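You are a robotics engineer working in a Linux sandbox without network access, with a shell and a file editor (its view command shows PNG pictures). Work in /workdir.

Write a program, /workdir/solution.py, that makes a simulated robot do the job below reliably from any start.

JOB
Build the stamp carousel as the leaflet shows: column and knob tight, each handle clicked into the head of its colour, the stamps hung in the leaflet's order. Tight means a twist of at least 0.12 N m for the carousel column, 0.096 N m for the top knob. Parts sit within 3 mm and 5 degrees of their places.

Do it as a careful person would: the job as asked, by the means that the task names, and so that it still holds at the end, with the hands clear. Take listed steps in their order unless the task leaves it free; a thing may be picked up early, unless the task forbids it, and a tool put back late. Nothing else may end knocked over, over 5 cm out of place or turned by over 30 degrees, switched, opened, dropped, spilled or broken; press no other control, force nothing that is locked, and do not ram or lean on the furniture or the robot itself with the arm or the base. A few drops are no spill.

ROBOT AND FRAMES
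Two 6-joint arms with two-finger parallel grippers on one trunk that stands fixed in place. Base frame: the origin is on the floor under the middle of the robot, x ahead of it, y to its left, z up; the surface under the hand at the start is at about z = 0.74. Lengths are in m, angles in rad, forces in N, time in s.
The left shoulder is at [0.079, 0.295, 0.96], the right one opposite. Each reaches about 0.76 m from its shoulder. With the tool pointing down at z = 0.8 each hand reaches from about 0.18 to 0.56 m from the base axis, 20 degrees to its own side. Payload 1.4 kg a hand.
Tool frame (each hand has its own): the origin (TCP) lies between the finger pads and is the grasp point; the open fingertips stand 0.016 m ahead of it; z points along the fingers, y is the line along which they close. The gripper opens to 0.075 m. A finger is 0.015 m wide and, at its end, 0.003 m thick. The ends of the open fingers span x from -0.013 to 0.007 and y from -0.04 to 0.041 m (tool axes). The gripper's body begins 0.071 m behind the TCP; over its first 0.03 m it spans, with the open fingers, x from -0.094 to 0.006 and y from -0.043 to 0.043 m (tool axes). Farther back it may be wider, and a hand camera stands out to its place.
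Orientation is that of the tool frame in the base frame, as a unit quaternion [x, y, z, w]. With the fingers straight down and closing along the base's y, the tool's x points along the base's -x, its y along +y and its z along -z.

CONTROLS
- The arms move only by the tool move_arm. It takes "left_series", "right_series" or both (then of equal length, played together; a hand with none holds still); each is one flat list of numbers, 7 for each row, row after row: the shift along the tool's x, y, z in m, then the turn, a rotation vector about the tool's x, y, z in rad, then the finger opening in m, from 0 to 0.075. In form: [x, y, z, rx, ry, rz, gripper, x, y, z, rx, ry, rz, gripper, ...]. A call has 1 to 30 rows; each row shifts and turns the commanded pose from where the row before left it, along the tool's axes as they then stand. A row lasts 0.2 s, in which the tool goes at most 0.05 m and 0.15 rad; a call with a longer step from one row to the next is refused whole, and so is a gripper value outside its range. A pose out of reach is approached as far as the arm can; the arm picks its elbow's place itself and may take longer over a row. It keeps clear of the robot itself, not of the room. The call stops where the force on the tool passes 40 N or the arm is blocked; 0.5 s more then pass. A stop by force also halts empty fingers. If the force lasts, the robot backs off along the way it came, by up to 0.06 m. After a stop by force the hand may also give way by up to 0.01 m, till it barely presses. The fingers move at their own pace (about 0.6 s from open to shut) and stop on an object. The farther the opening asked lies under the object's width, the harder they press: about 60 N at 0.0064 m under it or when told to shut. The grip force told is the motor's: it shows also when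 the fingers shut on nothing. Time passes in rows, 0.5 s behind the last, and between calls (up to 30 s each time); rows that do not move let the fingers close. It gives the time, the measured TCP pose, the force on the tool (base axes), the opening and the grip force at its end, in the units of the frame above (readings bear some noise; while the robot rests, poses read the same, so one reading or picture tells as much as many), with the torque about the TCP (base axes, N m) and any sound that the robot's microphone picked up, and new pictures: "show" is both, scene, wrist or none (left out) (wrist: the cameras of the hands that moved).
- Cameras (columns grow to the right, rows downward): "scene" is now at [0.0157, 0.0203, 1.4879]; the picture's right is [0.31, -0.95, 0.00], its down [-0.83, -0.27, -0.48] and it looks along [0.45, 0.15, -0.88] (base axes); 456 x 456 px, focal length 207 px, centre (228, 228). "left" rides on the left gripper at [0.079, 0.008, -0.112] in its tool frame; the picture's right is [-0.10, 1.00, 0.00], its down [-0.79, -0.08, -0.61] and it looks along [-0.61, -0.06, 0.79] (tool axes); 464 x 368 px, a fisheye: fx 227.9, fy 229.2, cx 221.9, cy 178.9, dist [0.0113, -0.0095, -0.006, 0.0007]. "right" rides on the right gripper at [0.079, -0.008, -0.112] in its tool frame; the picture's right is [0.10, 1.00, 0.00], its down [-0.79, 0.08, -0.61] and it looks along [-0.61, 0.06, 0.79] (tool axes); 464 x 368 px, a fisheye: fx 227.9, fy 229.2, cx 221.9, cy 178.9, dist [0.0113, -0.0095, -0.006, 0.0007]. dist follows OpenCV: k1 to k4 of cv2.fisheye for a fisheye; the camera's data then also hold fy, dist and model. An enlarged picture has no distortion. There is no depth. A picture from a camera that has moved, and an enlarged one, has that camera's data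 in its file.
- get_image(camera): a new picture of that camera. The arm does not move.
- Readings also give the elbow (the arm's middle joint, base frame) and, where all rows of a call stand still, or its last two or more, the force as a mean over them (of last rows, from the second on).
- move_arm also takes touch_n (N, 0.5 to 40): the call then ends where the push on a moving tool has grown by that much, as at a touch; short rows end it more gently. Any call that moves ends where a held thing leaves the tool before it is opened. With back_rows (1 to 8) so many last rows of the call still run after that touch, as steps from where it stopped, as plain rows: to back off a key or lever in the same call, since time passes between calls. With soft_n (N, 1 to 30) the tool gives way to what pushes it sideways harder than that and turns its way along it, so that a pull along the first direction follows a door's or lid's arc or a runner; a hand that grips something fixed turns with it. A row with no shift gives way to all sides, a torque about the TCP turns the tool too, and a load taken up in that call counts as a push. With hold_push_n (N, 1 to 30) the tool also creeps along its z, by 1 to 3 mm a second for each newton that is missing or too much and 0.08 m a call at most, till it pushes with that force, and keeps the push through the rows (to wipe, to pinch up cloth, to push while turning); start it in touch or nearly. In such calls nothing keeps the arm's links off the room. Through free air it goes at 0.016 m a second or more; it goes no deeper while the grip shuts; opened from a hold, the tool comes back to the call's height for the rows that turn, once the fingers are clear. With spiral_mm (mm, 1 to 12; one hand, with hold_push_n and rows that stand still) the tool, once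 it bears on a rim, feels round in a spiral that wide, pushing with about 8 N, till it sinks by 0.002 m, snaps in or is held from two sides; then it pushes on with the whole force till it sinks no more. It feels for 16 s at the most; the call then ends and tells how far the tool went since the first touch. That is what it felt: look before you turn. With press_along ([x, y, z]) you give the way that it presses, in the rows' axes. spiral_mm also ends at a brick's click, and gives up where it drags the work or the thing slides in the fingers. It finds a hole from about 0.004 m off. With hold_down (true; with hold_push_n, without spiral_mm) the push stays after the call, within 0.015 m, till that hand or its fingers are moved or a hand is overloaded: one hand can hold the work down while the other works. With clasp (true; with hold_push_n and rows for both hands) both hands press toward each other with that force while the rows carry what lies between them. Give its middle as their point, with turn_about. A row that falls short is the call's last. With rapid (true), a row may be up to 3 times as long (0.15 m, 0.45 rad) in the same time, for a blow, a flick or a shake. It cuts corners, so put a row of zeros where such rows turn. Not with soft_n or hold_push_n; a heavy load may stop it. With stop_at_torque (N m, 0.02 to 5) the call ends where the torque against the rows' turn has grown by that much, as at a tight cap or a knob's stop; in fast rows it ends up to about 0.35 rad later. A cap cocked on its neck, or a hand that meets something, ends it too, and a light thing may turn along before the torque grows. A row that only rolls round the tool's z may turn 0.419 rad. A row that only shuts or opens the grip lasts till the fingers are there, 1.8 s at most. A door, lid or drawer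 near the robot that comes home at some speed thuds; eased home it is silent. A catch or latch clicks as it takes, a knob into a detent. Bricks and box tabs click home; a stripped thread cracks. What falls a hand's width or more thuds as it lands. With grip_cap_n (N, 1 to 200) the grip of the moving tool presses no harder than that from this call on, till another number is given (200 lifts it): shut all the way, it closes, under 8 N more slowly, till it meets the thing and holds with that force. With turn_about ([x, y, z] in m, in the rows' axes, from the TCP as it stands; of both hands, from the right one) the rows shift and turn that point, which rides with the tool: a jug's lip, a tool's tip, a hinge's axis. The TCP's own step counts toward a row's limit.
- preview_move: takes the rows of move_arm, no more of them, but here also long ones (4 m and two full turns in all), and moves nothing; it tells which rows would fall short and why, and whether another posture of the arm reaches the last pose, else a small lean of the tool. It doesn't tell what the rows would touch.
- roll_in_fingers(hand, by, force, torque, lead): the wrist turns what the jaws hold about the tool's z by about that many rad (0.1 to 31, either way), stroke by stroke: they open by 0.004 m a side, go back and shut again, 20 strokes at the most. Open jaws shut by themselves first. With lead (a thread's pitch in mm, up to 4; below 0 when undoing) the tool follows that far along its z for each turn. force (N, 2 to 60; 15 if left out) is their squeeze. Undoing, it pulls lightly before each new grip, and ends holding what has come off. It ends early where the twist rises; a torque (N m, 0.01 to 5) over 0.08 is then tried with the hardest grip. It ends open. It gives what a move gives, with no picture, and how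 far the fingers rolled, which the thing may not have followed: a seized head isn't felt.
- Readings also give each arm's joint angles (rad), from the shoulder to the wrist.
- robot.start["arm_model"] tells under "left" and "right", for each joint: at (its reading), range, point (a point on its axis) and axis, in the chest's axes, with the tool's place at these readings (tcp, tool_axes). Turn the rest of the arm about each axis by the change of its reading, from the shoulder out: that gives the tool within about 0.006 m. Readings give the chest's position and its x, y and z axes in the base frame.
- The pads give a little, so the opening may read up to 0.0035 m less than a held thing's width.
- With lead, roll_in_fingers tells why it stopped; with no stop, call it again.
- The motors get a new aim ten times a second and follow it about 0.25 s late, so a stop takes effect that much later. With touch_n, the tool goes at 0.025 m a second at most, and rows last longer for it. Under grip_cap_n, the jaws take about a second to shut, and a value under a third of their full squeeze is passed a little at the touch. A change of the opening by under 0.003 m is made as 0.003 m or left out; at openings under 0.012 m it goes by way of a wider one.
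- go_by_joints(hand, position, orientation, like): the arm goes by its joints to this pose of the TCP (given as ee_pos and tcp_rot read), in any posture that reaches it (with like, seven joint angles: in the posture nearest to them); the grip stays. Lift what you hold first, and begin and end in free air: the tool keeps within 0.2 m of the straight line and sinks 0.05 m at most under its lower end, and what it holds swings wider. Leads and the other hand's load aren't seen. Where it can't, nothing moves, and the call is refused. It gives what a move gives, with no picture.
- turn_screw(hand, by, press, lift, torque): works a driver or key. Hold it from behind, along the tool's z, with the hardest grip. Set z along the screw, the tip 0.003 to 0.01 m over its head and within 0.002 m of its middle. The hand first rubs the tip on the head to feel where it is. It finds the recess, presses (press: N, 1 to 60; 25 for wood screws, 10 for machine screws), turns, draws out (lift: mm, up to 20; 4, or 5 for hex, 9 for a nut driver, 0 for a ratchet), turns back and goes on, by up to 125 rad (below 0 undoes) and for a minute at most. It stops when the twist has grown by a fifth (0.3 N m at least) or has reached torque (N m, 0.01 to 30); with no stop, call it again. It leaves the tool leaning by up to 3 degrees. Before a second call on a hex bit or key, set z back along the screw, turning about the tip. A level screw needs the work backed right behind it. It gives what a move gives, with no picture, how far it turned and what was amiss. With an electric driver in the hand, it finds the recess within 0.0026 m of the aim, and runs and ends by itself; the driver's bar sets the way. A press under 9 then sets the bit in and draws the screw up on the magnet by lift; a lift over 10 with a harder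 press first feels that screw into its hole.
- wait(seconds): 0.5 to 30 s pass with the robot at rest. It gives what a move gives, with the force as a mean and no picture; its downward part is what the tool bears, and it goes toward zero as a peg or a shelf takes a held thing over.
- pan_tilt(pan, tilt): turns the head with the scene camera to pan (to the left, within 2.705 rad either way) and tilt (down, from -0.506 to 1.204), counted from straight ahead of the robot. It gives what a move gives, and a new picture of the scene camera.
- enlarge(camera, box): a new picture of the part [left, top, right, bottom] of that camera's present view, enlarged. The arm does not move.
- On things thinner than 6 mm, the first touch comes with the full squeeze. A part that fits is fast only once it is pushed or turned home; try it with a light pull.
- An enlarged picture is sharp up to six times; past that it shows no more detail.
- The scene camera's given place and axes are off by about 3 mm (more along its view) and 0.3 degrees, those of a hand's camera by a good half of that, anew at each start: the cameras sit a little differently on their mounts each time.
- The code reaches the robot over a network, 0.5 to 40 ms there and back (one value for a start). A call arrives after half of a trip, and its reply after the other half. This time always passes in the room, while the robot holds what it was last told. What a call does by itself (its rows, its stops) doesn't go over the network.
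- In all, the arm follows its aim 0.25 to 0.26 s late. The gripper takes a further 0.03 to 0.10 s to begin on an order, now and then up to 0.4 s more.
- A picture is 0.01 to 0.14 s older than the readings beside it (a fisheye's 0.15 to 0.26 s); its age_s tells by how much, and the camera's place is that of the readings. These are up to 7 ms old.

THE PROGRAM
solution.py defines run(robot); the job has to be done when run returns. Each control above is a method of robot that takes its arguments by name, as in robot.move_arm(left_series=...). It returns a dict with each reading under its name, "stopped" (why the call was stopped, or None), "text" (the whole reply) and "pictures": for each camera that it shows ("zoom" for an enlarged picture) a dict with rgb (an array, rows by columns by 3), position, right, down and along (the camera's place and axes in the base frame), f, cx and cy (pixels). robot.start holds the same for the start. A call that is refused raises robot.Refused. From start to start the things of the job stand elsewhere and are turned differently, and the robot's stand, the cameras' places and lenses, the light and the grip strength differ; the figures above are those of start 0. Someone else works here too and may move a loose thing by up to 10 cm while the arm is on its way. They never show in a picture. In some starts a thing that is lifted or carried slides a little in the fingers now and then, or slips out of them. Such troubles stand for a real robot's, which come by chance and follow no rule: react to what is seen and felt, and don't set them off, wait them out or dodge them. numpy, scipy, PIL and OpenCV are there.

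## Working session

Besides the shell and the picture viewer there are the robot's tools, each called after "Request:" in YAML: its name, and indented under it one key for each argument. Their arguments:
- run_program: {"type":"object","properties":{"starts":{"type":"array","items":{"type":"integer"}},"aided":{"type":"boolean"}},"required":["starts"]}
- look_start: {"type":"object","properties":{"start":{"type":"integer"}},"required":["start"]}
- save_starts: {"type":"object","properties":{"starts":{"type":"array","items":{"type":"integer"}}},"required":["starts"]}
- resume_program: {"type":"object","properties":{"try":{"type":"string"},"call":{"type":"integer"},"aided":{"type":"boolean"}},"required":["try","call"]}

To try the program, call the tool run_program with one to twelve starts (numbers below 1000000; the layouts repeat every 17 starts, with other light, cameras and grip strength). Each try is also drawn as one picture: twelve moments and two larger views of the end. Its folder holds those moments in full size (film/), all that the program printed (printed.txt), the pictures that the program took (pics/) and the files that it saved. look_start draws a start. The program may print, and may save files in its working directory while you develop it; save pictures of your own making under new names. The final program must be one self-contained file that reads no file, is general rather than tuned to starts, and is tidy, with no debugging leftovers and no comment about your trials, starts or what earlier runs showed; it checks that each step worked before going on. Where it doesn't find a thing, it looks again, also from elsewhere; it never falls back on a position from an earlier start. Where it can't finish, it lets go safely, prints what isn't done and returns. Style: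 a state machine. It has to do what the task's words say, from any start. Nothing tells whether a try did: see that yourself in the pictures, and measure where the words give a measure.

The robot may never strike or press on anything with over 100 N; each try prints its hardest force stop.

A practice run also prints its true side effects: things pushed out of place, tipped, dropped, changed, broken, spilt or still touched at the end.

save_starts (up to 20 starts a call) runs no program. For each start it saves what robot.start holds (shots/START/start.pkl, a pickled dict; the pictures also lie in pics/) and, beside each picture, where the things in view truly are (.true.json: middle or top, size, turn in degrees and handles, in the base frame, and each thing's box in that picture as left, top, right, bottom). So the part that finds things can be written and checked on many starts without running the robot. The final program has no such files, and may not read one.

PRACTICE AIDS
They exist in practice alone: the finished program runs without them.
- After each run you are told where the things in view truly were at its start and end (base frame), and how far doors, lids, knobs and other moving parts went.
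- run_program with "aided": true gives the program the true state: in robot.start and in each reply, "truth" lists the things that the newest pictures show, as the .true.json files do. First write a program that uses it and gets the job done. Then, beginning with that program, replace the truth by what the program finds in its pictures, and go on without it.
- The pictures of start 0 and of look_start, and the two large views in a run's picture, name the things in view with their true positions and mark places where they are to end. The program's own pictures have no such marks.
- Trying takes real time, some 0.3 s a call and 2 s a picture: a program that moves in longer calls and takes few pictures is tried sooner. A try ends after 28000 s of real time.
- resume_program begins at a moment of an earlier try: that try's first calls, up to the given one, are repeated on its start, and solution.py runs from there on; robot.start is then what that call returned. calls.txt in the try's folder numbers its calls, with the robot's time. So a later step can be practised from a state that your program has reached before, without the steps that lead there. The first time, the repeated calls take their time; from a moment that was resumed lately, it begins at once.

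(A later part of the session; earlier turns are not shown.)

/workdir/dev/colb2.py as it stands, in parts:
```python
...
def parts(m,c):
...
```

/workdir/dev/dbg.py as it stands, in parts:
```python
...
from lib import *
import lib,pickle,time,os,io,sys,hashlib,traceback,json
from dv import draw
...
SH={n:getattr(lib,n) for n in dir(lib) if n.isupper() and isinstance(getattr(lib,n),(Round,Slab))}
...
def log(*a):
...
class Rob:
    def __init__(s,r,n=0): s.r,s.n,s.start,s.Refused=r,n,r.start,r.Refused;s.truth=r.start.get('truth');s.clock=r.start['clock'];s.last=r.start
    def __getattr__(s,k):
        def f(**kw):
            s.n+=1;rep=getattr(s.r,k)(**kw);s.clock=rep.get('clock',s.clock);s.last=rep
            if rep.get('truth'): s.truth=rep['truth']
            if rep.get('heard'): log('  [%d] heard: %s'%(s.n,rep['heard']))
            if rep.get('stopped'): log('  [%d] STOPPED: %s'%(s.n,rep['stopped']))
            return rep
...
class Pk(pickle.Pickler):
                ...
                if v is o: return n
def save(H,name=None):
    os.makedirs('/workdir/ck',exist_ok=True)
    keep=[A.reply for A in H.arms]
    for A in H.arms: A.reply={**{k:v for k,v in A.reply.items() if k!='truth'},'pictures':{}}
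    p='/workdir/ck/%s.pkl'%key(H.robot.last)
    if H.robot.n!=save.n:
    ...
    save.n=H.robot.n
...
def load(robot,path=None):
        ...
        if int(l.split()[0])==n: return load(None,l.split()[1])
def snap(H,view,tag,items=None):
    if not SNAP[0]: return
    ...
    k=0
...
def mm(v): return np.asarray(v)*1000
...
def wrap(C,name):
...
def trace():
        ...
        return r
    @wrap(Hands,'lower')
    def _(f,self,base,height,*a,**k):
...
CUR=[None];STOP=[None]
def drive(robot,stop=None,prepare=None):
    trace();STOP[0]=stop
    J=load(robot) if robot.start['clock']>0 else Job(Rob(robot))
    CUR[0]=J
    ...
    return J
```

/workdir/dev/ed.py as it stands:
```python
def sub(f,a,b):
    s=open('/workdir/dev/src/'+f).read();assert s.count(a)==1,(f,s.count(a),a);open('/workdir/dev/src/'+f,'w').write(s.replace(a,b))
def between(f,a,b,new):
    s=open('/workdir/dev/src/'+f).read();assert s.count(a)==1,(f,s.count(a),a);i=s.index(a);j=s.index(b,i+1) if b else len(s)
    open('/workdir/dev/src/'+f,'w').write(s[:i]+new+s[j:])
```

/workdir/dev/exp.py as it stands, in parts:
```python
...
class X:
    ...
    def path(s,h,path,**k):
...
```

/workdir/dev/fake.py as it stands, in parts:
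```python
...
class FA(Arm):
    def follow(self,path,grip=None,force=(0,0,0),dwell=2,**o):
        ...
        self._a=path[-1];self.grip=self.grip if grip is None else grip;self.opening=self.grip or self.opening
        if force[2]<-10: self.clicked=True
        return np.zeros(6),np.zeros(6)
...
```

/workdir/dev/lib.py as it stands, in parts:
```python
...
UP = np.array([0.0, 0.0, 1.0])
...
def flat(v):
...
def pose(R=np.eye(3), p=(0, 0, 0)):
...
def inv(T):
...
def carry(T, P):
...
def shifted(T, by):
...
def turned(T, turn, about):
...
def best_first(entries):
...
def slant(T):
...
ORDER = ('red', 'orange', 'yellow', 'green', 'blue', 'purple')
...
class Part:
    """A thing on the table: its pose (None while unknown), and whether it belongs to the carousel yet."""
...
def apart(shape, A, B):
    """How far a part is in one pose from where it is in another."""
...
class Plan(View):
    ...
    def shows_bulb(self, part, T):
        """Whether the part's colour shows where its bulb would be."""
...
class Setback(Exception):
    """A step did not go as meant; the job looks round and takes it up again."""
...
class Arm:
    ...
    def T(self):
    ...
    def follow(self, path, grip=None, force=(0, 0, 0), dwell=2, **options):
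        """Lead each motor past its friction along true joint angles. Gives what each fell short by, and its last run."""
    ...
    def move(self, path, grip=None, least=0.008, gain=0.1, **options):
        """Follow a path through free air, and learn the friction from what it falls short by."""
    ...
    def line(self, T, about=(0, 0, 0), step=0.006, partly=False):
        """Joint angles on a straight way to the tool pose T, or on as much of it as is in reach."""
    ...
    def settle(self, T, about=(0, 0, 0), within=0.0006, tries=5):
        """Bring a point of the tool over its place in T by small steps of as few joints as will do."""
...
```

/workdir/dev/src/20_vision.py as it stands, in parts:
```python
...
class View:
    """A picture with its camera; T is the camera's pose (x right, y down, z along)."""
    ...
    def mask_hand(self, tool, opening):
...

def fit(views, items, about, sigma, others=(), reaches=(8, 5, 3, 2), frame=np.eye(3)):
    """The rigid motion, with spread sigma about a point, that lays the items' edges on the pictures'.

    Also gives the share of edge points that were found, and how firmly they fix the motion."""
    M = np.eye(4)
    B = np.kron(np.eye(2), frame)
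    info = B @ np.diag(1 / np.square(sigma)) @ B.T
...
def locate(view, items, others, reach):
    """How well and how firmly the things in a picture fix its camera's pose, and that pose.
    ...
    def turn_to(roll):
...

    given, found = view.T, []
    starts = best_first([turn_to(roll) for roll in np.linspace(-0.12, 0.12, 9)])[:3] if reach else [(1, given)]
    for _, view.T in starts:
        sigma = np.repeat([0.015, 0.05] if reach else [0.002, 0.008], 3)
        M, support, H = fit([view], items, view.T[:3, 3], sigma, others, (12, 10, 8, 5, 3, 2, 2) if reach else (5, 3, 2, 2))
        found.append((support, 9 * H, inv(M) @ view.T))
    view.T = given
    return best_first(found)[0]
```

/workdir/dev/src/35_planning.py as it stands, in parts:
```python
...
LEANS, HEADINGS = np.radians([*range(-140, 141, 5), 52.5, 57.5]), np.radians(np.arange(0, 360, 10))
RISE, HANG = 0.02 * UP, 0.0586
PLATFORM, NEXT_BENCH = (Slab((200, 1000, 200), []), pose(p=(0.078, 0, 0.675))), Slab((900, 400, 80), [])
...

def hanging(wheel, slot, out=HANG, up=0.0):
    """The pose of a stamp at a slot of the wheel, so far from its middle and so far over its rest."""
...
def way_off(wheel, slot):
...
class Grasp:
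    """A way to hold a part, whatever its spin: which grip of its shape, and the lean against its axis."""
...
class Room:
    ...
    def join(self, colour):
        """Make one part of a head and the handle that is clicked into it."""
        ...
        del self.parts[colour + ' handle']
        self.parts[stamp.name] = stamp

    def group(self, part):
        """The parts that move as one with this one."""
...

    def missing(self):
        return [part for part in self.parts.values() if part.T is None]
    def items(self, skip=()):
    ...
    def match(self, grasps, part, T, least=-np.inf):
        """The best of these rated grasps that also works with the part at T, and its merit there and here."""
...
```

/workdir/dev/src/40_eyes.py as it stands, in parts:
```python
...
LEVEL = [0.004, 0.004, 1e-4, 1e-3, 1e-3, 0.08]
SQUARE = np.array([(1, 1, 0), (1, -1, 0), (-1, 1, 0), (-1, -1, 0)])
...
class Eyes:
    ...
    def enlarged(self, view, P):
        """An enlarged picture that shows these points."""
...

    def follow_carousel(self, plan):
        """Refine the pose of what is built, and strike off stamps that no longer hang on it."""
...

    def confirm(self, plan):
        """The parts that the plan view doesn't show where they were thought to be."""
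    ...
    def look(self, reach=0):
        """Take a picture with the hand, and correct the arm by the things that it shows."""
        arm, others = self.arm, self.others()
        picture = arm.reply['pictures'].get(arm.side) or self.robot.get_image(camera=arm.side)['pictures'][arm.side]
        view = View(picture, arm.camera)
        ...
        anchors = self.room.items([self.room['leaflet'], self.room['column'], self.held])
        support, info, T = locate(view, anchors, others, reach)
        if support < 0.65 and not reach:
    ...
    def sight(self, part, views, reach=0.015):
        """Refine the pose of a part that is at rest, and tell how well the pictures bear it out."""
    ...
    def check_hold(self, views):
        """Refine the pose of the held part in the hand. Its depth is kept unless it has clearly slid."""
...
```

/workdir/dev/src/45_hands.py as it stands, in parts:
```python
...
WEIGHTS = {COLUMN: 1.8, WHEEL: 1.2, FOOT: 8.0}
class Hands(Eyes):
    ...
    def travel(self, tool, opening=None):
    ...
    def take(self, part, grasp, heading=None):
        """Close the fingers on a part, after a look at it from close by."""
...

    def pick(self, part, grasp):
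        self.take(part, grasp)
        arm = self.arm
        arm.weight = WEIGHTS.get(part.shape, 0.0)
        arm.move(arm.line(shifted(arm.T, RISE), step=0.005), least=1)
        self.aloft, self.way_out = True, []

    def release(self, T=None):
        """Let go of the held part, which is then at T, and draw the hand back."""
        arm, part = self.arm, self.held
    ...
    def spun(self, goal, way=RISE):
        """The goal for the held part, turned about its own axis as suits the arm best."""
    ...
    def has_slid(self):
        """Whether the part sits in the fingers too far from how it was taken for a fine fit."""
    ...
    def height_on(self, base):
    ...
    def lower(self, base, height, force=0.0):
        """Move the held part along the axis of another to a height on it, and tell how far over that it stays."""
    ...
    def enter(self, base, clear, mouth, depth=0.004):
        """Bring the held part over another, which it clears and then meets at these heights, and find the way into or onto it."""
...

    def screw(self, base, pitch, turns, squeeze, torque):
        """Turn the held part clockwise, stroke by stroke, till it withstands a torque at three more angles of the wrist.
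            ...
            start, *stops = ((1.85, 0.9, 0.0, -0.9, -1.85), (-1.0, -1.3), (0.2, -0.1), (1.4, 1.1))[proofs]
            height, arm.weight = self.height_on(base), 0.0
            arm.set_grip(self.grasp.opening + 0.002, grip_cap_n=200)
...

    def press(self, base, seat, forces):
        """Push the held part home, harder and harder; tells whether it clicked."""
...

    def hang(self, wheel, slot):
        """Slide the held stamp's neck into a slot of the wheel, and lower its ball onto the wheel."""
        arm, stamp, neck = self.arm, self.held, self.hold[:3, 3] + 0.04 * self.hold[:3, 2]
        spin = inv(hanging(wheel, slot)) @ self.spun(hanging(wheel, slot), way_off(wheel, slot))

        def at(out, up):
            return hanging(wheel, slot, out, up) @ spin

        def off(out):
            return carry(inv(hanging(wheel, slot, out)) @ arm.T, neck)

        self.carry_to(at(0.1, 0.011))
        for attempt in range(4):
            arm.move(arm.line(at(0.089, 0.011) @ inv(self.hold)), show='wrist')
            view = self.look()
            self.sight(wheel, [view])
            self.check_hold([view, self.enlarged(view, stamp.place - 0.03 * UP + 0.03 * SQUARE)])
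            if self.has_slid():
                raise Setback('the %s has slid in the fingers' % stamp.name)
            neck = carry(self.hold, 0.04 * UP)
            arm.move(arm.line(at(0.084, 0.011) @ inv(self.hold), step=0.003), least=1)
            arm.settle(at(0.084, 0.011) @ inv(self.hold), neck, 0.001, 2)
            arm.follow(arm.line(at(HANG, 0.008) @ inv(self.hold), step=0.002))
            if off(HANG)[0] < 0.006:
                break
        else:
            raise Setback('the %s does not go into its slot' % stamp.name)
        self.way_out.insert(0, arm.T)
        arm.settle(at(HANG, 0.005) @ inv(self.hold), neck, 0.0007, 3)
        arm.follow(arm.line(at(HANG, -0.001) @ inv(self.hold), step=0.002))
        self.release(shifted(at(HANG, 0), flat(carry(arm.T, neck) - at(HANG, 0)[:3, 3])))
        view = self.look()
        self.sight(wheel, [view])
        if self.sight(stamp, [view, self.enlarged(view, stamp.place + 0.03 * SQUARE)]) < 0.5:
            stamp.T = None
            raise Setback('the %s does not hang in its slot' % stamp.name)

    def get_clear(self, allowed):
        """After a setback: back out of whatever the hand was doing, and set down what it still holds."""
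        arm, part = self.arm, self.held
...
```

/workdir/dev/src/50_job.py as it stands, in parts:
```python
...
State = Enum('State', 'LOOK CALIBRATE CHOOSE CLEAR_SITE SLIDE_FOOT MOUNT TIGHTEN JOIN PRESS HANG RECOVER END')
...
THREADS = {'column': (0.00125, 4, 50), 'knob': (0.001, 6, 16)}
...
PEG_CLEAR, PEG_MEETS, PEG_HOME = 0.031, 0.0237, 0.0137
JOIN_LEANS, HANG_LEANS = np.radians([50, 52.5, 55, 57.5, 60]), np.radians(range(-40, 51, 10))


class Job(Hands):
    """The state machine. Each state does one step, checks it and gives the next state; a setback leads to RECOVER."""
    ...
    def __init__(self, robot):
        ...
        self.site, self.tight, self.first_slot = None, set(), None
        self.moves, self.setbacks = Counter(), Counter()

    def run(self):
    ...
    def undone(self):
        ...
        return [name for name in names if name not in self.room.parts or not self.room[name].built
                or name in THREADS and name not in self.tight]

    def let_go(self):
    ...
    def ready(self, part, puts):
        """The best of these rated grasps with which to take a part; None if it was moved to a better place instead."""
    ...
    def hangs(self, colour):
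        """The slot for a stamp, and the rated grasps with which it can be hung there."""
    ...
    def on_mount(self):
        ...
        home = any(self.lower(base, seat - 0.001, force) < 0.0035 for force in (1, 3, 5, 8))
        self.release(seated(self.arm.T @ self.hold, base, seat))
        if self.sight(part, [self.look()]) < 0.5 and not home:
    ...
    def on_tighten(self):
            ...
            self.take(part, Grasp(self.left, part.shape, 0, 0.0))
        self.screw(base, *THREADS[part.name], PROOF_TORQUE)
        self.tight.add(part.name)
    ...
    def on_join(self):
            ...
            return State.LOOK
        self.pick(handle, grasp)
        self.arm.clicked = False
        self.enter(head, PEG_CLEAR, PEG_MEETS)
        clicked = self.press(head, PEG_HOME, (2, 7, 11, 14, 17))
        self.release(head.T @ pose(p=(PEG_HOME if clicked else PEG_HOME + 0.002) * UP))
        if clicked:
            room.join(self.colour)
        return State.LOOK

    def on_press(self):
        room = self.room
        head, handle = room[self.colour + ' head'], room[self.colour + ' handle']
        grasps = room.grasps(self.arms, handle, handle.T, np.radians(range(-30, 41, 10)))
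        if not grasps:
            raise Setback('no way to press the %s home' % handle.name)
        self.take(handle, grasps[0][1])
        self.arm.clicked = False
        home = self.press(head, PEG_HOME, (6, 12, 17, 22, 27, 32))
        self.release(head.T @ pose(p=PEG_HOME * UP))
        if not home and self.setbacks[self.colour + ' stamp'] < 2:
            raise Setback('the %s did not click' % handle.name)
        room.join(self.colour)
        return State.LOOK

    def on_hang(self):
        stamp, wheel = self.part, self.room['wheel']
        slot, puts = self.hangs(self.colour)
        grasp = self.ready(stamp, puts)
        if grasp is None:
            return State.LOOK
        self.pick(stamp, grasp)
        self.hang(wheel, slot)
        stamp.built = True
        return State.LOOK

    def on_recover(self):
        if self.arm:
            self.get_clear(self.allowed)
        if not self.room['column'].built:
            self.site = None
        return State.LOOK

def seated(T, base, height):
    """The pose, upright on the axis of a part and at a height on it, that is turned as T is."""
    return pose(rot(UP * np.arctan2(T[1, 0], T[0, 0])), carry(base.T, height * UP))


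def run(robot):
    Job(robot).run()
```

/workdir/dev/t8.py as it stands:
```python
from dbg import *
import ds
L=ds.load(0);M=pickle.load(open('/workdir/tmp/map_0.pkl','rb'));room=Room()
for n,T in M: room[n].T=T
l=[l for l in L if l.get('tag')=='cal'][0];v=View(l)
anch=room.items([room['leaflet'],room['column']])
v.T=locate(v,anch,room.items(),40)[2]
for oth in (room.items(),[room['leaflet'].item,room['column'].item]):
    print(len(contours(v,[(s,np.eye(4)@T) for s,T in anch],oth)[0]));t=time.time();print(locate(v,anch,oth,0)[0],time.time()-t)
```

```bash
cd /workdir/dev; python3 - <<'E'
from ed import *
sub('20_vision.py',"reaches=(8, 5, 3, 2), frame=np.eye(3)):","reaches=(8, 5, 3, 2), frame=np.eye(3), M=np.eye(4)):")
sub('20_vision.py',"that lays the items' edges on the pictures'.","that lays the items' edges on the pictures', sought from M on.")
sub('20_vision.py',"    M = np.eye(4)\n    B = np.kron","    B = np.kron")
between('20_vision.py',"    given, found = view.T, []\n",None,'''    given, found = view.T, []
    starts = best_first([turn_to(roll) for roll in np.linspace(-0.003, 0.003, 1 + reach // 10 * 2) * reach])[:3] if reach else [(1, given)]
    view.T, sigma = given, np.repeat([0.002, 0.008], 3) * (1 + reach / 7)
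    for _, start in starts:
        M, support, H = fit([view], items, given[:3, 3], sigma, others, (12, 10, 8, 5, 3, 2, 2) if reach > 12 else (6, 4, 3, 2, 2),
                            M=given @ inv(start))
        found.append((support, 9 * H, inv(M) @ given))
    return best_first(found)[0]
''')
between('40_eyes.py',"    def follow_carousel(self, plan):","    def confirm(",'''    def follow_wheel(self, plan):
        """Refine the pose of the wheel, which has play on the column and tips toward the stamps that it bears."""
        wheel, stamps = self.room['wheel'], self.room.hung()
        if stamps:
            M, support, _ = fit([plan], [part.item for part in (wheel, *stamps)], carry(wheel.T, WHEEL.middle),
                                np.repeat([1e-4, 0.05], 3), self.room.items([wheel, *stamps]), (6, 4, 2, 2))
            for part in (wheel, *stamps) if support > 0.5 and slant(M @ wheel.T) < 0.08 else ():
                part.T = M @ part.T

    def follow_carousel(self, plan):
        """Refine the pose of what is built, and strike off stamps that no longer hang on it."""
        room, foot, stamps = self.room, self.room['foot'], self.room.hung()
        self.follow_wheel(plan)
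        if self.sight(foot, [plan]) < 0.5 and self.sight(foot, [plan], 0.11) < 0.5:
            return
        turns = [turned(np.eye(4), UP * k * np.pi / 3, foot.place) for k in range(6)]
        M = max(turns, key=lambda M: sum(plan.shows_bulb(stamp, M @ stamp.T) for stamp in stamps))
        for part in room.group(foot):
            part.T = M @ part.T
        self.follow_wheel(plan)
        for stamp in stamps:
            if plan.shows_bulb(stamp, stamp.T):
                stamp.T = fit([plan], [stamp.item], stamp.place, LEVEL, room.items([stamp]), (6, 4, 2, 2))[0] @ stamp.T
            else:
                stamp.T, stamp.built = None, False

''')
between('40_eyes.py',"        arm, others = self.arm, self.others()\n        picture","        support, info, T = locate(view, anchors, others, reach)",'''        arm, unfit = self.arm, [self.room['leaflet'], self.room['column'], self.held]
        picture = arm.reply['pictures'].get(arm.side) or self.robot.get_image(camera=arm.side)['pictures'][arm.side]
        view = View(picture, arm.camera)
        view.mask_hand(arm.T, arm.opening)
        anchors, others = self.others(unfit), [part.item for part in unfit if part and part.T is not None]
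''')
sub('35_planning.py',"0.02 * UP, 0.0586","0.02 * UP, 0.0584")
sub('35_planning.py',"        self.parts[stamp.name] = stamp\n","        self.parts[stamp.name] = stamp\n        return stamp\n")
sub('35_planning.py',"    def missing(self):",'''    def hung(self):
        return [part for part in self.parts.values() if part.shape is STAMP and part.built]

    def missing(self):''')
# hands
between('45_hands.py',"    def pick(self, part, grasp):","    def release(",'''    def pick(self, part, grasp):
        if self.held is not part:
            self.take(part, grasp)
        arm = self.arm
        arm.weight, self.aloft = WEIGHTS.get(part.shape, 0.0), True
        arm.move(arm.line(shifted(arm.T, RISE), step=0.005), least=1)
        self.way_out = []

''')
sub('45_hands.py',"def screw(self, base, pitch, turns, squeeze, torque):","def screw(self, base, seat, pitch, turns, squeeze, torque):")
sub('45_hands.py',"height, arm.weight = self.height_on(base), 0.0","height, arm.weight = max(self.height_on(base), seat), 0.0")
between('45_hands.py',"    def press(self, base, seat, forces):","    def get_clear(",'''    def hang(self, wheel, slot):
        """Slide the held stamp's neck into a slot of the wheel."""
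        arm, stamp = self.arm, self.held
        spin = inv(hanging(wheel, slot)) @ self.spun(hanging(wheel, slot), way_off(wheel, slot))

        def tool_at(out, up):
            return hanging(wheel, slot, out, up) @ spin @ inv(self.hold)

        self.travel(tool_at(0.1, 0.011))
        self.way_out = [arm.T]
        self.look()
        for _ in range(4):
            arm.move(arm.line(tool_at(0.089, 0.011)), show='wrist')
            view = self.look()
            self.sight(wheel, [view])
            self.check_hold([view, self.enlarged(view, stamp.place - 0.03 * UP + 0.03 * SQUARE)])
            if self.has_slid():
                raise Setback('the %s has slid in the fingers' % stamp.name)
            neck = carry(self.hold, 0.04 * UP)
            arm.move(arm.line(tool_at(0.084, 0.011), step=0.003), least=1)
            arm.settle(tool_at(0.084, 0.011), neck, 0.001, 2)
            arm.follow(arm.line(tool_at(HANG, 0.008), step=0.002))
            if carry(inv(hanging(wheel, slot)) @ arm.T, neck)[0] < 0.006:
                self.way_out.insert(0, arm.T)
                return
        raise Setback('the %s does not go into its slot' % stamp.name)

    def seat(self, wheel, slot):
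        """Lower the ball of the held stamp, whose neck is in a slot, onto its place on the wheel."""
        arm, stamp, neck = self.arm, self.held, carry(self.hold, 0.04 * UP)
        rest = seated(arm.T @ self.hold, hanging(wheel, slot), 0.0)
        over = shifted(rest, 0.005 * UP) @ inv(self.hold)
        arm.follow(arm.line(over, step=0.002))
        arm.settle(over, neck, 0.0007, 3)
        arm.follow(arm.line(shifted(over, -0.006 * UP), step=0.002))
        stamp.built = True
        self.release(shifted(rest, flat(carry(arm.T, neck) - carry(rest, 0.04 * UP))))

''')
s=open('src/50_job.py').read();i=s.index('def seated(');j=s.index('def run(robot)');open('src/50_job.py','w').write(s[:i]+s[j:])
sub('35_planning.py',"def hanging(wheel",'''def seated(T, base, height):
    """The pose, on the axis of the frame base and at a height on it, that is turned about that axis as T is."""
    x = T[:3, 0] @ base[:3, :3]
    return base @ pose(rot(UP * np.arctan2(x[1], x[0])), height * UP)


def hanging(wheel''')
s=open('src/50_job.py').read().replace("self.hold, base, seat))","self.hold, base.T, seat))");open('src/50_job.py','w').write(s)
sub('50_job.py',"self.screw(base, *THREADS","self.screw(base, seat, *THREADS")
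between('50_job.py',"        self.pick(handle, grasp)\n","    def on_recover(",'''        self.pick(handle, grasp)
        for arm in self.arms:
            arm.clicked = False
        self.enter(head, PEG_CLEAR, PEG_MEETS)
        self.lower(head, PEG_HOME + 0.001, 1.0)
        head.T = shifted(head.T, flat(carry(self.arm.T @ self.hold, 0.005 * UP) - head.place) / 2)
        self.release(head.T @ pose(p=(PEG_HOME + 0.0015) * UP))
        return State.LOOK

    def on_press(self):
        room = self.room
        head, handle = room[self.colour + ' head'], room[self.colour + ' handle']
        puts = self.hangs(self.colour)[1]
        steep = [(merit, grasp) for merit, grasp in puts if grasp.grip == 0 and abs(grasp.lean) < 0.4]
        onward = room.match(steep, Part('', STAMP, self.colour), head.T, puts[0][0] - 0.9)[1] if steep else None
        grasps = room.grasps(self.arms, handle, handle.T, PRESS_LEANS)
        if not (onward or grasps):
            raise Setback('no way to press the %s home' % handle.name)
        self.take(handle, Grasp(onward.arm, HANDLE, 0, onward.lean) if onward else grasps[0][1])
        for force in PRESS_FORCES:
            if not any(arm.clicked for arm in self.arms):
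                self.lower(head, PEG_HOME, force)
        if not any(arm.clicked for arm in self.arms) and self.setbacks[self.colour + ' stamp'] < 3:
            raise Setback('the %s did not click' % handle.name)
        self.part = self.held = room.join(self.colour)
        self.hold = self.hold @ pose(p=-PEG_HOME * UP)
        if onward:
            self.grasp = onward
            return State.HANG
        self.release(head.T)
        return State.LOOK

    def on_hang(self):
        stamp, wheel = self.part, self.room['wheel']
        slot, puts = self.hangs(self.colour)
        if stamp.built and puts:
            self.reseats[stamp] += 1
            self.take(stamp, puts[0][1])
        else:
            grasp = self.grasp if self.held is stamp else self.ready(stamp, puts)
            if grasp is None:
                return State.LOOK
            self.pick(stamp, grasp)
            self.hang(wheel, slot)
        self.seat(wheel, slot)
        return State.LOOK

''')
sub('50_job.py',"JOIN_LEANS, HANG_LEANS = np.radians([50, 52.5, 55, 57.5, 60]), np.radians(range(-40, 51, 10))\n","""JOIN_LEANS, HANG_LEANS = np.radians([50, 52.5, 55, 57.5, 60]), np.radians(range(-40, 51, 10))
PRESS_LEANS, PRESS_FORCES = np.radians(range(-30, 41, 10)), (8, 14, 19, 24, 28, 32)
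""")
sub('50_job.py',"self.moves, self.setbacks = Counter(), Counter()","self.moves, self.reseats, self.setbacks = Counter(), Counter(), Counter()")
sub('50_job.py',"""                or name in THREADS and name not in self.tight]
""","""                or name in THREADS and name not in self.tight or self.ill_seated(self.room[name])]

    def ill_seated(self, part):
        if part.shape is not STAMP or self.reseats[part] > 1:
            return False
        return apart(STAMP, part.T, hanging(self.room['wheel'], self.first_slot + ORDER.index(part.colour))) > 0.0023
""")
E
sed -n '/def on_join/,/def on_press/p' src/50_job.py
```

```text
    def on_join(self):
        room = self.room
        head, handle = room[self.colour + ' head'], room[self.colour + ' handle']
        hangs, stamp = self.hangs(self.colour)[1][:6], Part('', STAMP, self.colour)
        picks = {(grasp.arm, grasp.grip, grasp.lean): merit for merit, grasp in room.grasps(self.arms, handle, handle.T, JOIN_LEANS)}

        def worth():
            joins = [merit + max(picks.get((grasp.arm, grasp.grip, grasp.lean), -2.2), -2.2) for merit, grasp in self.joins(head, handle)]
            return max(joins, default=-np.inf) + max(room.match(hangs, stamp, head.T)[0] - hangs[0][0], -2.6)

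        if not hangs:
            raise Setback('no way to hang the %s stamp' % self.colour)
        least = worth() + 0.5 + self.moves[head] / 2 if slant(head.T) < 0.2 and head.T[2, 3] < TABLE + 0.003 else -np.inf
        if least < -3.5 and self.improve(head, worth, least):
            return State.LOOK
        grasp = self.ready(handle, self.joins(head, handle))
        if grasp is None:
            return State.LOOK
        self.pick(handle, grasp)
        for arm in self.arms:
            arm.clicked = False
        self.enter(head, PEG_CLEAR, PEG_MEETS)
        self.lower(head, PEG_HOME + 0.001, 1.0)
        head.T = shifted(head.T, flat(carry(self.arm.T @ self.hold, 0.005 * UP) - head.place) / 2)
        self.release(head.T @ pose(p=(PEG_HOME + 0.0015) * UP))
        return State.LOOK

    def on_press(self):
```

```bash
cd /workdir/dev; python3 - <<'E'
from ed import *
sub('50_job.py',"        head.T = shifted(head.T, flat(carry(self.arm.T @ self.hold, 0.005 * UP) - head.place) / 2)\n","")
s=open('dbg.py').read()
i=s.index('def save(');j=s.index('def snap(')
s=s[:i]+'''def save(H):
    os.makedirs('ck',exist_ok=True)
    keep=[A.reply for A in H.arms]
    for A in H.arms: A.reply={**{k:v for k,v in A.reply.items() if k!='truth'},'pictures':{}}
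    p='ck/%d.pkl'%H.robot.n
    if not os.path.exists(p):
        with open(p,'wb') as f: Pk(f).dump((H.robot.n,H))
    for A,r in zip(H.arms,keep): A.reply=r
def ck(run,n,robot=None):
    R=Rob(robot,n) if robot else None
    class U(pickle.Unpickler):
        def persistent_load(s,k): return R if k=='robot' else SH[k]
    return U(open('/workdir/runs/%s/ck/%d.pkl'%(run,n),'rb')).load()[1]
'''+s[j:]
s=s.replace("def drive(robot,stop=None,prepare=None):","def drive(robot,stop=None,prepare=None,at=None):").replace("J=load(robot) if robot.start['clock']>0 else Job(Rob(robot))","J=ck(*at,robot) if at else Job(Rob(robot))\n    log('started',time.strftime('%H:%M:%S'))")
s=s.replace("s.clock=r.start['clock']","s.clock=r.start.get('clock',0)")
s=s.replace("""            if rep.get('heard')""","""            if rep.get('pictures') and k!='enlarge': open('pics.txt','a').write('%d %s\\n'%(s.n,re.findall(r'\\d+_\\w+\\.png',rep.get('text',''))))
            if rep.get('heard')""").replace("traceback,json","traceback,json,re")
s=s.replace("""    @wrap(Hands,'lower')""","""    @wrap(Eyes,'follow_carousel')
    def _(f,self,plan):
        f(self,plan);w=self.room['wheel']
        if self.room.hung(): log('  [%d] wheel tilt %.0f stamps'%(self.robot.n,mm(slant(w.T))),*[mm(carry(inv(hanging(w,self.first_slot+ORDER.index(p.colour))),p.T[:3,3])) for p in self.room.hung()])
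    @wrap(Hands,'lower')""")
open('dbg.py','w').write(s)
s=open('fake.py').read();s=s.replace("if force[2]<-10","if force[2]<-10");open('fake.py','w').write(s)
E
python3 build.py; python3 chk.py; python3 t8.py; python3 fake.py 0 | cut -c1-900; rm -rf /workdir/ck
cat > /workdir/solution.py <<'E'
import sys; sys.path.insert(0,'/workdir/dev')
from dbg import *
def run(robot):
    drive(robot,stop=lambda J:sum(J.setbacks.values())>=7)
E
```

```text
attrs never set set()
longest line 146 lines 2135
422
0.7294117647058823 0.40836358070373535
724
0.7707182320441989 0.2928593158721924
The stamp carousel is built.
## 0 75s site [0.35 0.32 0.  ] n 24 worst -0.8 
   foot[L0 0 -0.7]drag9 column[L1 -55 -0.6 -0.6]>41,20 column[L0 0 -0.3 -0.1]IN wheel[L0 0 -0.4 -0.1]IN collar[L0 0 -0.5 -0.1]IN knob[R0 40 -0.3 -0.1]>38,11 knob[L0 0 -0.1 -0.2]IN rh[L1 60 -0.8 -0.6]IN rh[L0 10 -0.1 -0.2]HANG oh[R0 -85 -0.1 -0.2]>35,5 oh[R0 60 -0.3 -0.3]IN oh[L0 0 -0.1 -0.1]HANG yh[L0 105 -0.2 -0.2]>35,5 yh[R0 60 -0.3 -0.4]IN yh[L0 0 -0.1 -0.2]HANG gH[R0 45 -0.3 -0.3]>43,10 gh[L1 60 -0.8 -0.5]IN gh[L0 10 -0.1 -0.3]HANG bH[R0 45 -0.6 -0.3]>38,15 bh[L0 110 -0.3 -0.2]>34,0 bh[R0 60 -0.3 -0.3]IN bh[L0 0 -0.1 -0.1]HANG ph[L0 50 -0.3 -0.2]IN ph[L0 20 -0.7 -0.2]HANG
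```

Request:
run_program:
  starts: [2,7,10]
  aided: true

```text
start 2: the program ran to its end; ended at 855 s after 434 calls; force stops 0; side effects: none; picture: runs/047_start2/film.png
truly, at the start (base frame, m): carousel foot middle [0.458, 0.078, 0.757], turned -3.0 degrees; stamp wheel middle [0.541, 0.35, 0.752], turned 18.0 degrees; brass collar middle [0.531, 0.2, 0.745], turned -131.0 degrees; stamp head middle [0.332, 0.068, 0.752], turned -180.0 degrees; stamp head middle [0.369, -0.306, 0.752], turned 154.0 degrees; stamp head middle [0.425, -0.206, 0.752], turned 147.0 degrees; stamp head middle [0.441, -0.298, 0.752], turned 47.0 degrees; stamp head middle [0.402, -0.15, 0.752], turned 63.0 degrees; stamp head middle [0.525, -0.02, 0.752], turned -129.0 degrees; carousel column middle [0.629, 0.118, 0.751], turned -155.0 degrees; top knob middle [0.578, 0.147, 0.754], turned -72.0 degrees; stamp handle middle [0.535, -0.306, 0.752], turned -5.0 degrees; stamp handle middle [0.438, -0.091, 0.752], turned -45.0 degrees; stamp handle middle [0.616, -0.018, 0.752], turned 52.0 degrees; stamp handle middle [0.334, 0.232, 0.752], turned 64.0 degrees; stamp handle middle [0.693, -0.263, 0.752], turned 140.0 degrees
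truly, at the end (base frame, m): carousel foot middle [0.384, 0.326, 0.757], turned -12.0 degrees; stamp wheel middle [0.385, 0.326, 0.869], turned 12.0 degrees; brass collar middle [0.384, 0.326, 0.887], turned -39.0 degrees; stamp head middle [0.332, 0.068, 0.752], turned -180.0 degrees; stamp head middle [0.369, -0.306, 0.752], turned 154.0 degrees; stamp head middle [0.425, -0.206, 0.752], turned 147.0 degrees; stamp head middle [0.441, -0.298, 0.752], turned 47.0 degrees; stamp head middle [0.402, -0.15, 0.752], turned 63.0 degrees; stamp head middle [0.525, -0.02, 0.752], turned -129.0 degrees; carousel column middle [0.384, 0.326, 0.833], turned -67.0 degrees; top knob middle [0.359, 0.361, 0.875], turned 65.0 degrees; stamp handle middle [0.535, -0.306, 0.752], turned -5.0 degrees; stamp handle middle [0.438, -0.091, 0.752], turned -45.0 degrees; stamp handle middle [0.616, -0.018, 0.752], turned 52.0 degrees; stamp handle middle [0.36, -0.096, 0.752], turned -133.0 degrees; stamp handle middle [0.693, -0.263, 0.752], turned 140.0 degrees
[87] Setback: the left arm did not get to where it was sent
[354] Setback: the knob is no longer between the fingers
[376] Setback: the fingers did not close well on the knob
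[392] Setback: no way to take the knob
[406] Setback: no way to take the knob
[420] Setback: no way to take the knob
[434] Setback: no way to take the knob
stopped at 434 RECOVER
calls 434 robot 855 s real 1037 s

start 7: the program ran to its end; ended at 1872 s after 957 calls; force stops 0; side effects: none; picture: runs/047_start7/film.png
truly, at the start (base frame, m): carousel foot middle [0.478, 0.188, 0.757], turned -87.0 degrees; stamp wheel middle [0.453, 0.444, 0.752], turned -84.0 degrees; brass collar middle [0.515, 0.08, 0.745], turned 138.0 degrees; stamp head middle [0.381, 0.165, 0.752], turned 2.0 degrees; stamp head middle [0.405, -0.105, 0.752], turned -45.0 degrees; stamp head middle [0.607, 0.151, 0.752], turned 61.0 degrees; stamp head middle [0.435, -0.18, 0.752], turned -169.0 degrees; stamp head middle [0.389, 0.068, 0.752], turned 139.0 degrees; carousel column middle [0.343, 0.352, 0.751], turned -20.0 degrees; top knob middle [0.327, 0.401, 0.754], turned -102.0 degrees; stamp handle middle [0.433, -0.026, 0.752], turned -56.0 degrees; stamp handle middle [0.344, -0.042, 0.752], turned -151.0 degrees; stamp handle middle [0.583, 0.067, 0.752], turned 170.0 degrees; stamp handle middle [0.545, 0.297, 0.752], turned 132.0 degrees; stamp handle middle [0.37, -0.174, 0.752], turned 46.0 degrees; stamp handle middle [0.681, -0.109, 0.752], turned 17.0 degrees
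truly, at the end (base frame, m): carousel foot middle [0.428, 0.26, 0.757], turned -92.0 degrees; stamp wheel middle [0.427, 0.259, 0.869], turned 177.0 degrees; brass collar middle [0.428, 0.259, 0.887], turned 166.0 degrees; stamp head middle [0.371, 0.262, 0.819], turned -72.0 degrees; stamp head middle [0.396, 0.211, 0.819], turned 89.0 degrees; top knob middle [0.428, 0.26, 0.907], turned 155.0 degrees; stamp handle middle [0.487, 0.256, 0.853], turned -71.0 degrees; stamp handle middle [0.46, 0.308, 0.853], turned -13.0 degrees; stamp handle middle [0.401, 0.312, 0.853], turned 140.0 degrees; stamp handle middle [0.371, 0.262, 0.853], turned -142.0 degrees; stamp handle middle [0.396, 0.211, 0.853], turned -76.0 degrees; stamp handle middle [0.454, 0.208, 0.853], turned -48.0 degrees; care tray middle [0.46, 0.72, 0.755], turned -90.0 degrees
[957] The stamp carousel is built.
calls 957 robot 1872 s real 2380 s

start 10: the program ran to its end; ended at 895 s after 421 calls; force stops 0; side effects: none; picture: runs/047_start10/film.png
truly, at the start (base frame, m): carousel foot middle [0.461, 0.191, 0.757], turned 31.0 degrees; stamp wheel middle [0.455, 0.457, 0.752], turned -107.0 degrees; brass collar middle [0.283, 0.335, 0.745], turned -109.0 degrees; stamp head middle [0.336, -0.186, 0.752], turned -170.0 degrees; stamp head middle [0.409, -0.164, 0.752], turned -114.0 degrees; stamp head middle [0.515, 0.081, 0.752], turned -104.0 degrees; stamp head middle [0.381, -0.106, 0.752], turned 29.0 degrees; stamp head middle [0.412, -0.002, 0.752], turned 80.0 degrees; stamp head middle [0.408, 0.055, 0.752], turned 89.0 degrees; carousel column middle [0.467, 0.313, 0.751], turned -41.0 degrees; top knob middle [0.333, 0.299, 0.754], turned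 -168.0 degrees; stamp handle middle [0.256, 0.162, 0.748], turned -142.0 degrees; stamp handle middle [0.636, -0.215, 0.752], turned -164.0 degrees; stamp handle middle [0.695, -0.094, 0.752], turned -89.0 degrees; stamp handle middle [0.335, 0.16, 0.752], turned 126.0 degrees; stamp handle middle [0.339, -0.009, 0.752], turned -103.0 degrees
truly, at the end (base frame, m): carousel foot middle [0.438, 0.279, 0.757], turned 27.0 degrees; stamp wheel middle [0.438, 0.279, 0.869], turned 160.0 degrees; brass collar middle [0.438, 0.278, 0.887], turned 132.0 degrees; stamp head middle [0.336, -0.186, 0.752], turned -170.0 degrees; stamp head middle [0.409, -0.164, 0.752], turned -114.0 degrees; stamp head middle [0.515, 0.081, 0.752], turned -104.0 degrees; stamp head middle [0.381, -0.106, 0.752], turned 29.0 degrees; stamp head middle [0.412, -0.002, 0.752], turned 80.0 degrees; stamp head middle [0.408, 0.055, 0.752], turned 89.0 degrees; carousel column middle [0.438, 0.279, 0.833], turned 40.0 degrees; top knob middle [0.326, 0.4, 0.754], turned -148.0 degrees; stamp handle middle [0.256, 0.162, 0.748], turned -142.0 degrees; stamp handle middle [0.636, -0.215, 0.752], turned -164.0 degrees; stamp handle middle [0.695, -0.094, 0.752], turned -89.0 degrees; stamp handle middle [0.335, 0.16, 0.752], turned 126.0 degrees; stamp handle middle [0.339, -0.009, 0.752], turned -103.0 degrees
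[337] Setback: no way to take the knob
[351] Setback: no way to take the knob
[365] Setback: no way to take the knob
[379] Setback: no way to take the knob
[393] Setback: no way to take the knob
[407] Setback: no way to take the knob
[421] Setback: no way to take the knob
stopped at 421 RECOVER
calls 421 robot 895 s real 1176 s
```

```bash
cd /workdir/runs; for s in 2 7 10; do grep -E "^started|^END" 047_start$s/log.txt; done; echo; sed -n '/== \[73\]\|== \[7[0-9]\]/,/== \[11[0-9]\]/p' 047_start2/log.txt | cut -c1-150 | head -60; grep -n "^==\|^!!" 047_start2/log.txt | cut -c1-120
```

```text
started 05:25:37
END real 1037
started 05:25:37
END real 2380
started 05:25:37
END real 1176

== [75] LOOK ['column']  robot 192 s, real 229 s
== [85] MOUNT ['column']  robot 197 s, real 238 s
  [85] take column left grip 2 lean 120 merit -1.29 at [638.2 129.6 751.6]
  [87] took: opening 25.0 (width 18.0)
!! [87] Setback: the left arm did not get to where it was sent
== [87] RECOVER ['column']  robot 214 s, real 258 s
== [87] LOOK ['column']  robot 214 s, real 258 s
== [97] MOUNT ['column']  robot 220 s, real 269 s
  [97] take column left grip 2 lean 120 merit -1.31 at [638.2 129.6 751.6]
  [98] locate(0) 0.56 [-2.1  1.5 -1.6  6.9  1.  -7. ]
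  [98] locate(12) 0.87 [-4.2  1.2 -8.5  4.6 19.5 -0.4]
  [98] sight column 0.76 [-0.2 -0.6 -0.  -2.3]
  [102] settle(3) [ 0.6  0.2 -0.6 -3.   0.3 -4.4]
  [104] settle(1) [ 0.1 -0.3 -1.2 -6.7 -3.8  2. ]
  [105] took: opening 16.8 (width 18.0)
  [106] put column at [418.2 114.3 751.6]
  [107] locate(0) 0.88 [-0.1  1.2 -0.4 -1.2  2.   2.6]
  [107] hold 0.66 [ 0.8 -0.4  9.4  0.1 -3.9  0.2]
  [111] locate(0) 0.85 [-0.7 -1.2 -0.   2.6  1.1 -4.5]
  [111] sight column 0.74 [-3.   2.4  0.  -6.2]
== [111] LOOK ['column']  robot 263 s, real 319 s
2:== [2] LOOK ['column']  robot 1 s, real 1 s
3:== [14] CALIBRATE ['column']  robot 9 s, real 33 s
16:== [27] CLEAR_SITE ['column']  robot 93 s, real 118 s
28:== [43] LOOK ['column']  robot 135 s, real 167 s
29:== [53] SLIDE_FOOT ['column']  robot 142 s, real 178 s
38:== [75] LOOK ['column']  robot 192 s, real 229 s
39:== [85] MOUNT ['column']  robot 197 s, real 238 s
42:!! [87] Setback: the left arm did not get to where it was sent
43:== [87] RECOVER ['column']  robot 214 s, real 258 s
44:== [87] LOOK ['column']  robot 214 s, real 258 s
45:== [97] MOUNT ['column']  robot 220 s, real 269 s
58:== [111] LOOK ['column']  robot 263 s, real 319 s
59:== [121] MOUNT ['column']  robot 270 s, real 330 s
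71:== [137] LOOK ['column']  robot 310 s, real 373 s
72:== [147] MOUNT ['column']  robot 318 s, real 386 s
84:== [167] TIGHTEN ['column']  robot 361 s, real 432 s
136:== [247] LOOK ['wheel']  robot 550 s, real 646 s
138:== [257] MOUNT ['wheel']  robot 554 s, real 655 s
152:== [278] LOOK ['collar']  robot 599 s, real 705 s
154:== [288] MOUNT ['collar']  robot 603 s, real 713 s
168:== [315] LOOK ['knob']  robot 660 s, real 777 s
170:== [325] MOUNT ['knob']  robot 664 s, real 785 s
183:== [350] TIGHTEN ['knob']  robot 718 s, real 843 s
186:!! [354] Setback: the knob is no longer between the fingers
187:== [354] RECOVER ['knob']  robot 729 s, real 852 s
188:== [357] LOOK ['knob']  robot 734 s, real 856 s
190:== [367] TIGHTEN ['knob']  robot 739 s, real 865 s
197:!! [376] Setback: the fingers did not close well on the knob
198:== [376] RECOVER ['knob']  robot 757 s, real 879 s
199:== [378] LOOK ['knob']  robot 761 s, real 882 s
204:== [392] MOUNT ['knob']  robot 774 s, real 902 s
205:!! [392] Setback: no way to take the knob
206:== [392] RECOVER ['knob']  robot 774 s, real 913 s
207:== [392] LOOK ['knob']  robot 774 s, real 913 s
212:== [406] MOUNT ['knob']  robot 800 s, real 942 s
213:!! [406] Setback: no way to take the knob
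214:== [406] RECOVER ['knob']  robot 800 s, real 954 s
215:== [406] LOOK ['knob']  robot 800 s, real 954 s
220:== [420] MOUNT ['knob']  robot 828 s, real 984 s
221:!! [420] Setback: no way to take the knob
222:== [420] RECOVER ['knob']  robot 828 s, real 996 s
223:== [420] LOOK ['knob']  robot 828 s, real 996 s
228:== [434] MOUNT ['knob']  robot 855 s, real 1025 s
229:!! [434] Setback: no way to take the knob
230:== [434] RECOVER ['knob']  robot 855 s, real 1037 s
```

```bash
cd /workdir/runs; grep "^==\|^!!" 047_start10/log.txt | cut -c1-120 | head -40; tail -42 047_start10/log.txt | cut -c1-150 | head -24
```

```text
== [2] LOOK ['column']  robot 2 s, real 1 s
== [14] CALIBRATE ['column']  robot 10 s, real 31 s
== [27] CLEAR_SITE ['column']  robot 94 s, real 119 s
== [38] LOOK ['column']  robot 126 s, real 154 s
== [48] CLEAR_SITE ['column']  robot 130 s, real 166 s
== [59] LOOK ['column']  robot 170 s, real 213 s
== [69] SLIDE_FOOT ['column']  robot 177 s, real 225 s
== [83] LOOK ['column']  robot 211 s, real 259 s
== [93] MOUNT ['column']  robot 216 s, real 271 s
== [109] LOOK ['column']  robot 261 s, real 322 s
== [119] MOUNT ['column']  robot 267 s, real 334 s
== [163] TIGHTEN ['column']  robot 355 s, real 440 s
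== [243] LOOK ['wheel']  robot 548 s, real 673 s
== [253] MOUNT ['wheel']  robot 553 s, real 682 s
== [285] LOOK ['collar']  robot 621 s, real 763 s
== [299] MOUNT ['collar']  robot 635 s, real 784 s
== [323] LOOK ['knob']  robot 687 s, real 851 s
== [337] MOUNT ['knob']  robot 702 s, real 871 s
!! [337] Setback: no way to take the knob
== [337] RECOVER ['knob']  robot 702 s, real 889 s
== [337] LOOK ['knob']  robot 702 s, real 889 s
== [351] MOUNT ['knob']  robot 735 s, real 921 s
!! [351] Setback: no way to take the knob
== [351] RECOVER ['knob']  robot 735 s, real 938 s
== [351] LOOK ['knob']  robot 735 s, real 938 s
== [365] MOUNT ['knob']  robot 768 s, real 970 s
!! [365] Setback: no way to take the knob
== [365] RECOVER ['knob']  robot 768 s, real 987 s
== [365] LOOK ['knob']  robot 768 s, real 987 s
== [379] MOUNT ['knob']  robot 799 s, real 1019 s
!! [379] Setback: no way to take the knob
== [379] RECOVER ['knob']  robot 799 s, real 1036 s
== [379] LOOK ['knob']  robot 799 s, real 1036 s
== [393] MOUNT ['knob']  robot 832 s, real 1069 s
!! [393] Setback: no way to take the knob
== [393] RECOVER ['knob']  robot 832 s, real 1084 s
== [393] LOOK ['knob']  robot 832 s, real 1084 s
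== [407] MOUNT ['knob']  robot 863 s, real 1114 s
!! [407] Setback: no way to take the knob
== [407] RECOVER ['knob']  robot 863 s, real 1131 s
== [351] RECOVER ['knob']  robot 735 s, real 938 s
== [351] LOOK ['knob']  robot 735 s, real 938 s
  [361] sight foot 0.90 [-0. -0.  0.  0.]
  [361] sought knob: None
  [362] locate(0) 0.92 [ 0.4  0.1  0.2 -0.7 -0.8 -0.4]
  [365] sought knob: (array([482.8, 612.2, 758. ]), 'tilt 0', None)
== [365] MOUNT ['knob']  robot 768 s, real 970 s
!! [365] Setback: no way to take the knob
== [365] RECOVER ['knob']  robot 768 s, real 987 s
== [365] LOOK ['knob']  robot 768 s, real 987 s
  [375] sight foot 0.90 [-0. -0.  0. -0.]
  [375] sought knob: None
  [376] locate(0) 0.93 [ 0.2 -0.3  0.1 -1.2  0.1 -0.9]
  [379] sought knob: (array([482.8, 612. , 758. ]), 'tilt 0', None)
== [379] MOUNT ['knob']  robot 799 s, real 1019 s
!! [379] Setback: no way to take the knob
== [379] RECOVER ['knob']  robot 799 s, real 1036 s
== [379] LOOK ['knob']  robot 799 s, real 1036 s
  [389] sight foot 0.89 [-0. -0.  0. -0.]
  [389] sought knob: None
  [390] locate(0) 0.93 [ 0.2  0.5  0.1 -0.6  0.9 -0.5]
  [393] sought knob: (array([403.9, 614.3, 758. ]), 'tilt 0', None)
== [393] MOUNT ['knob']  robot 832 s, real 1069 s
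!! [393] Setback: no way to take the knob
```

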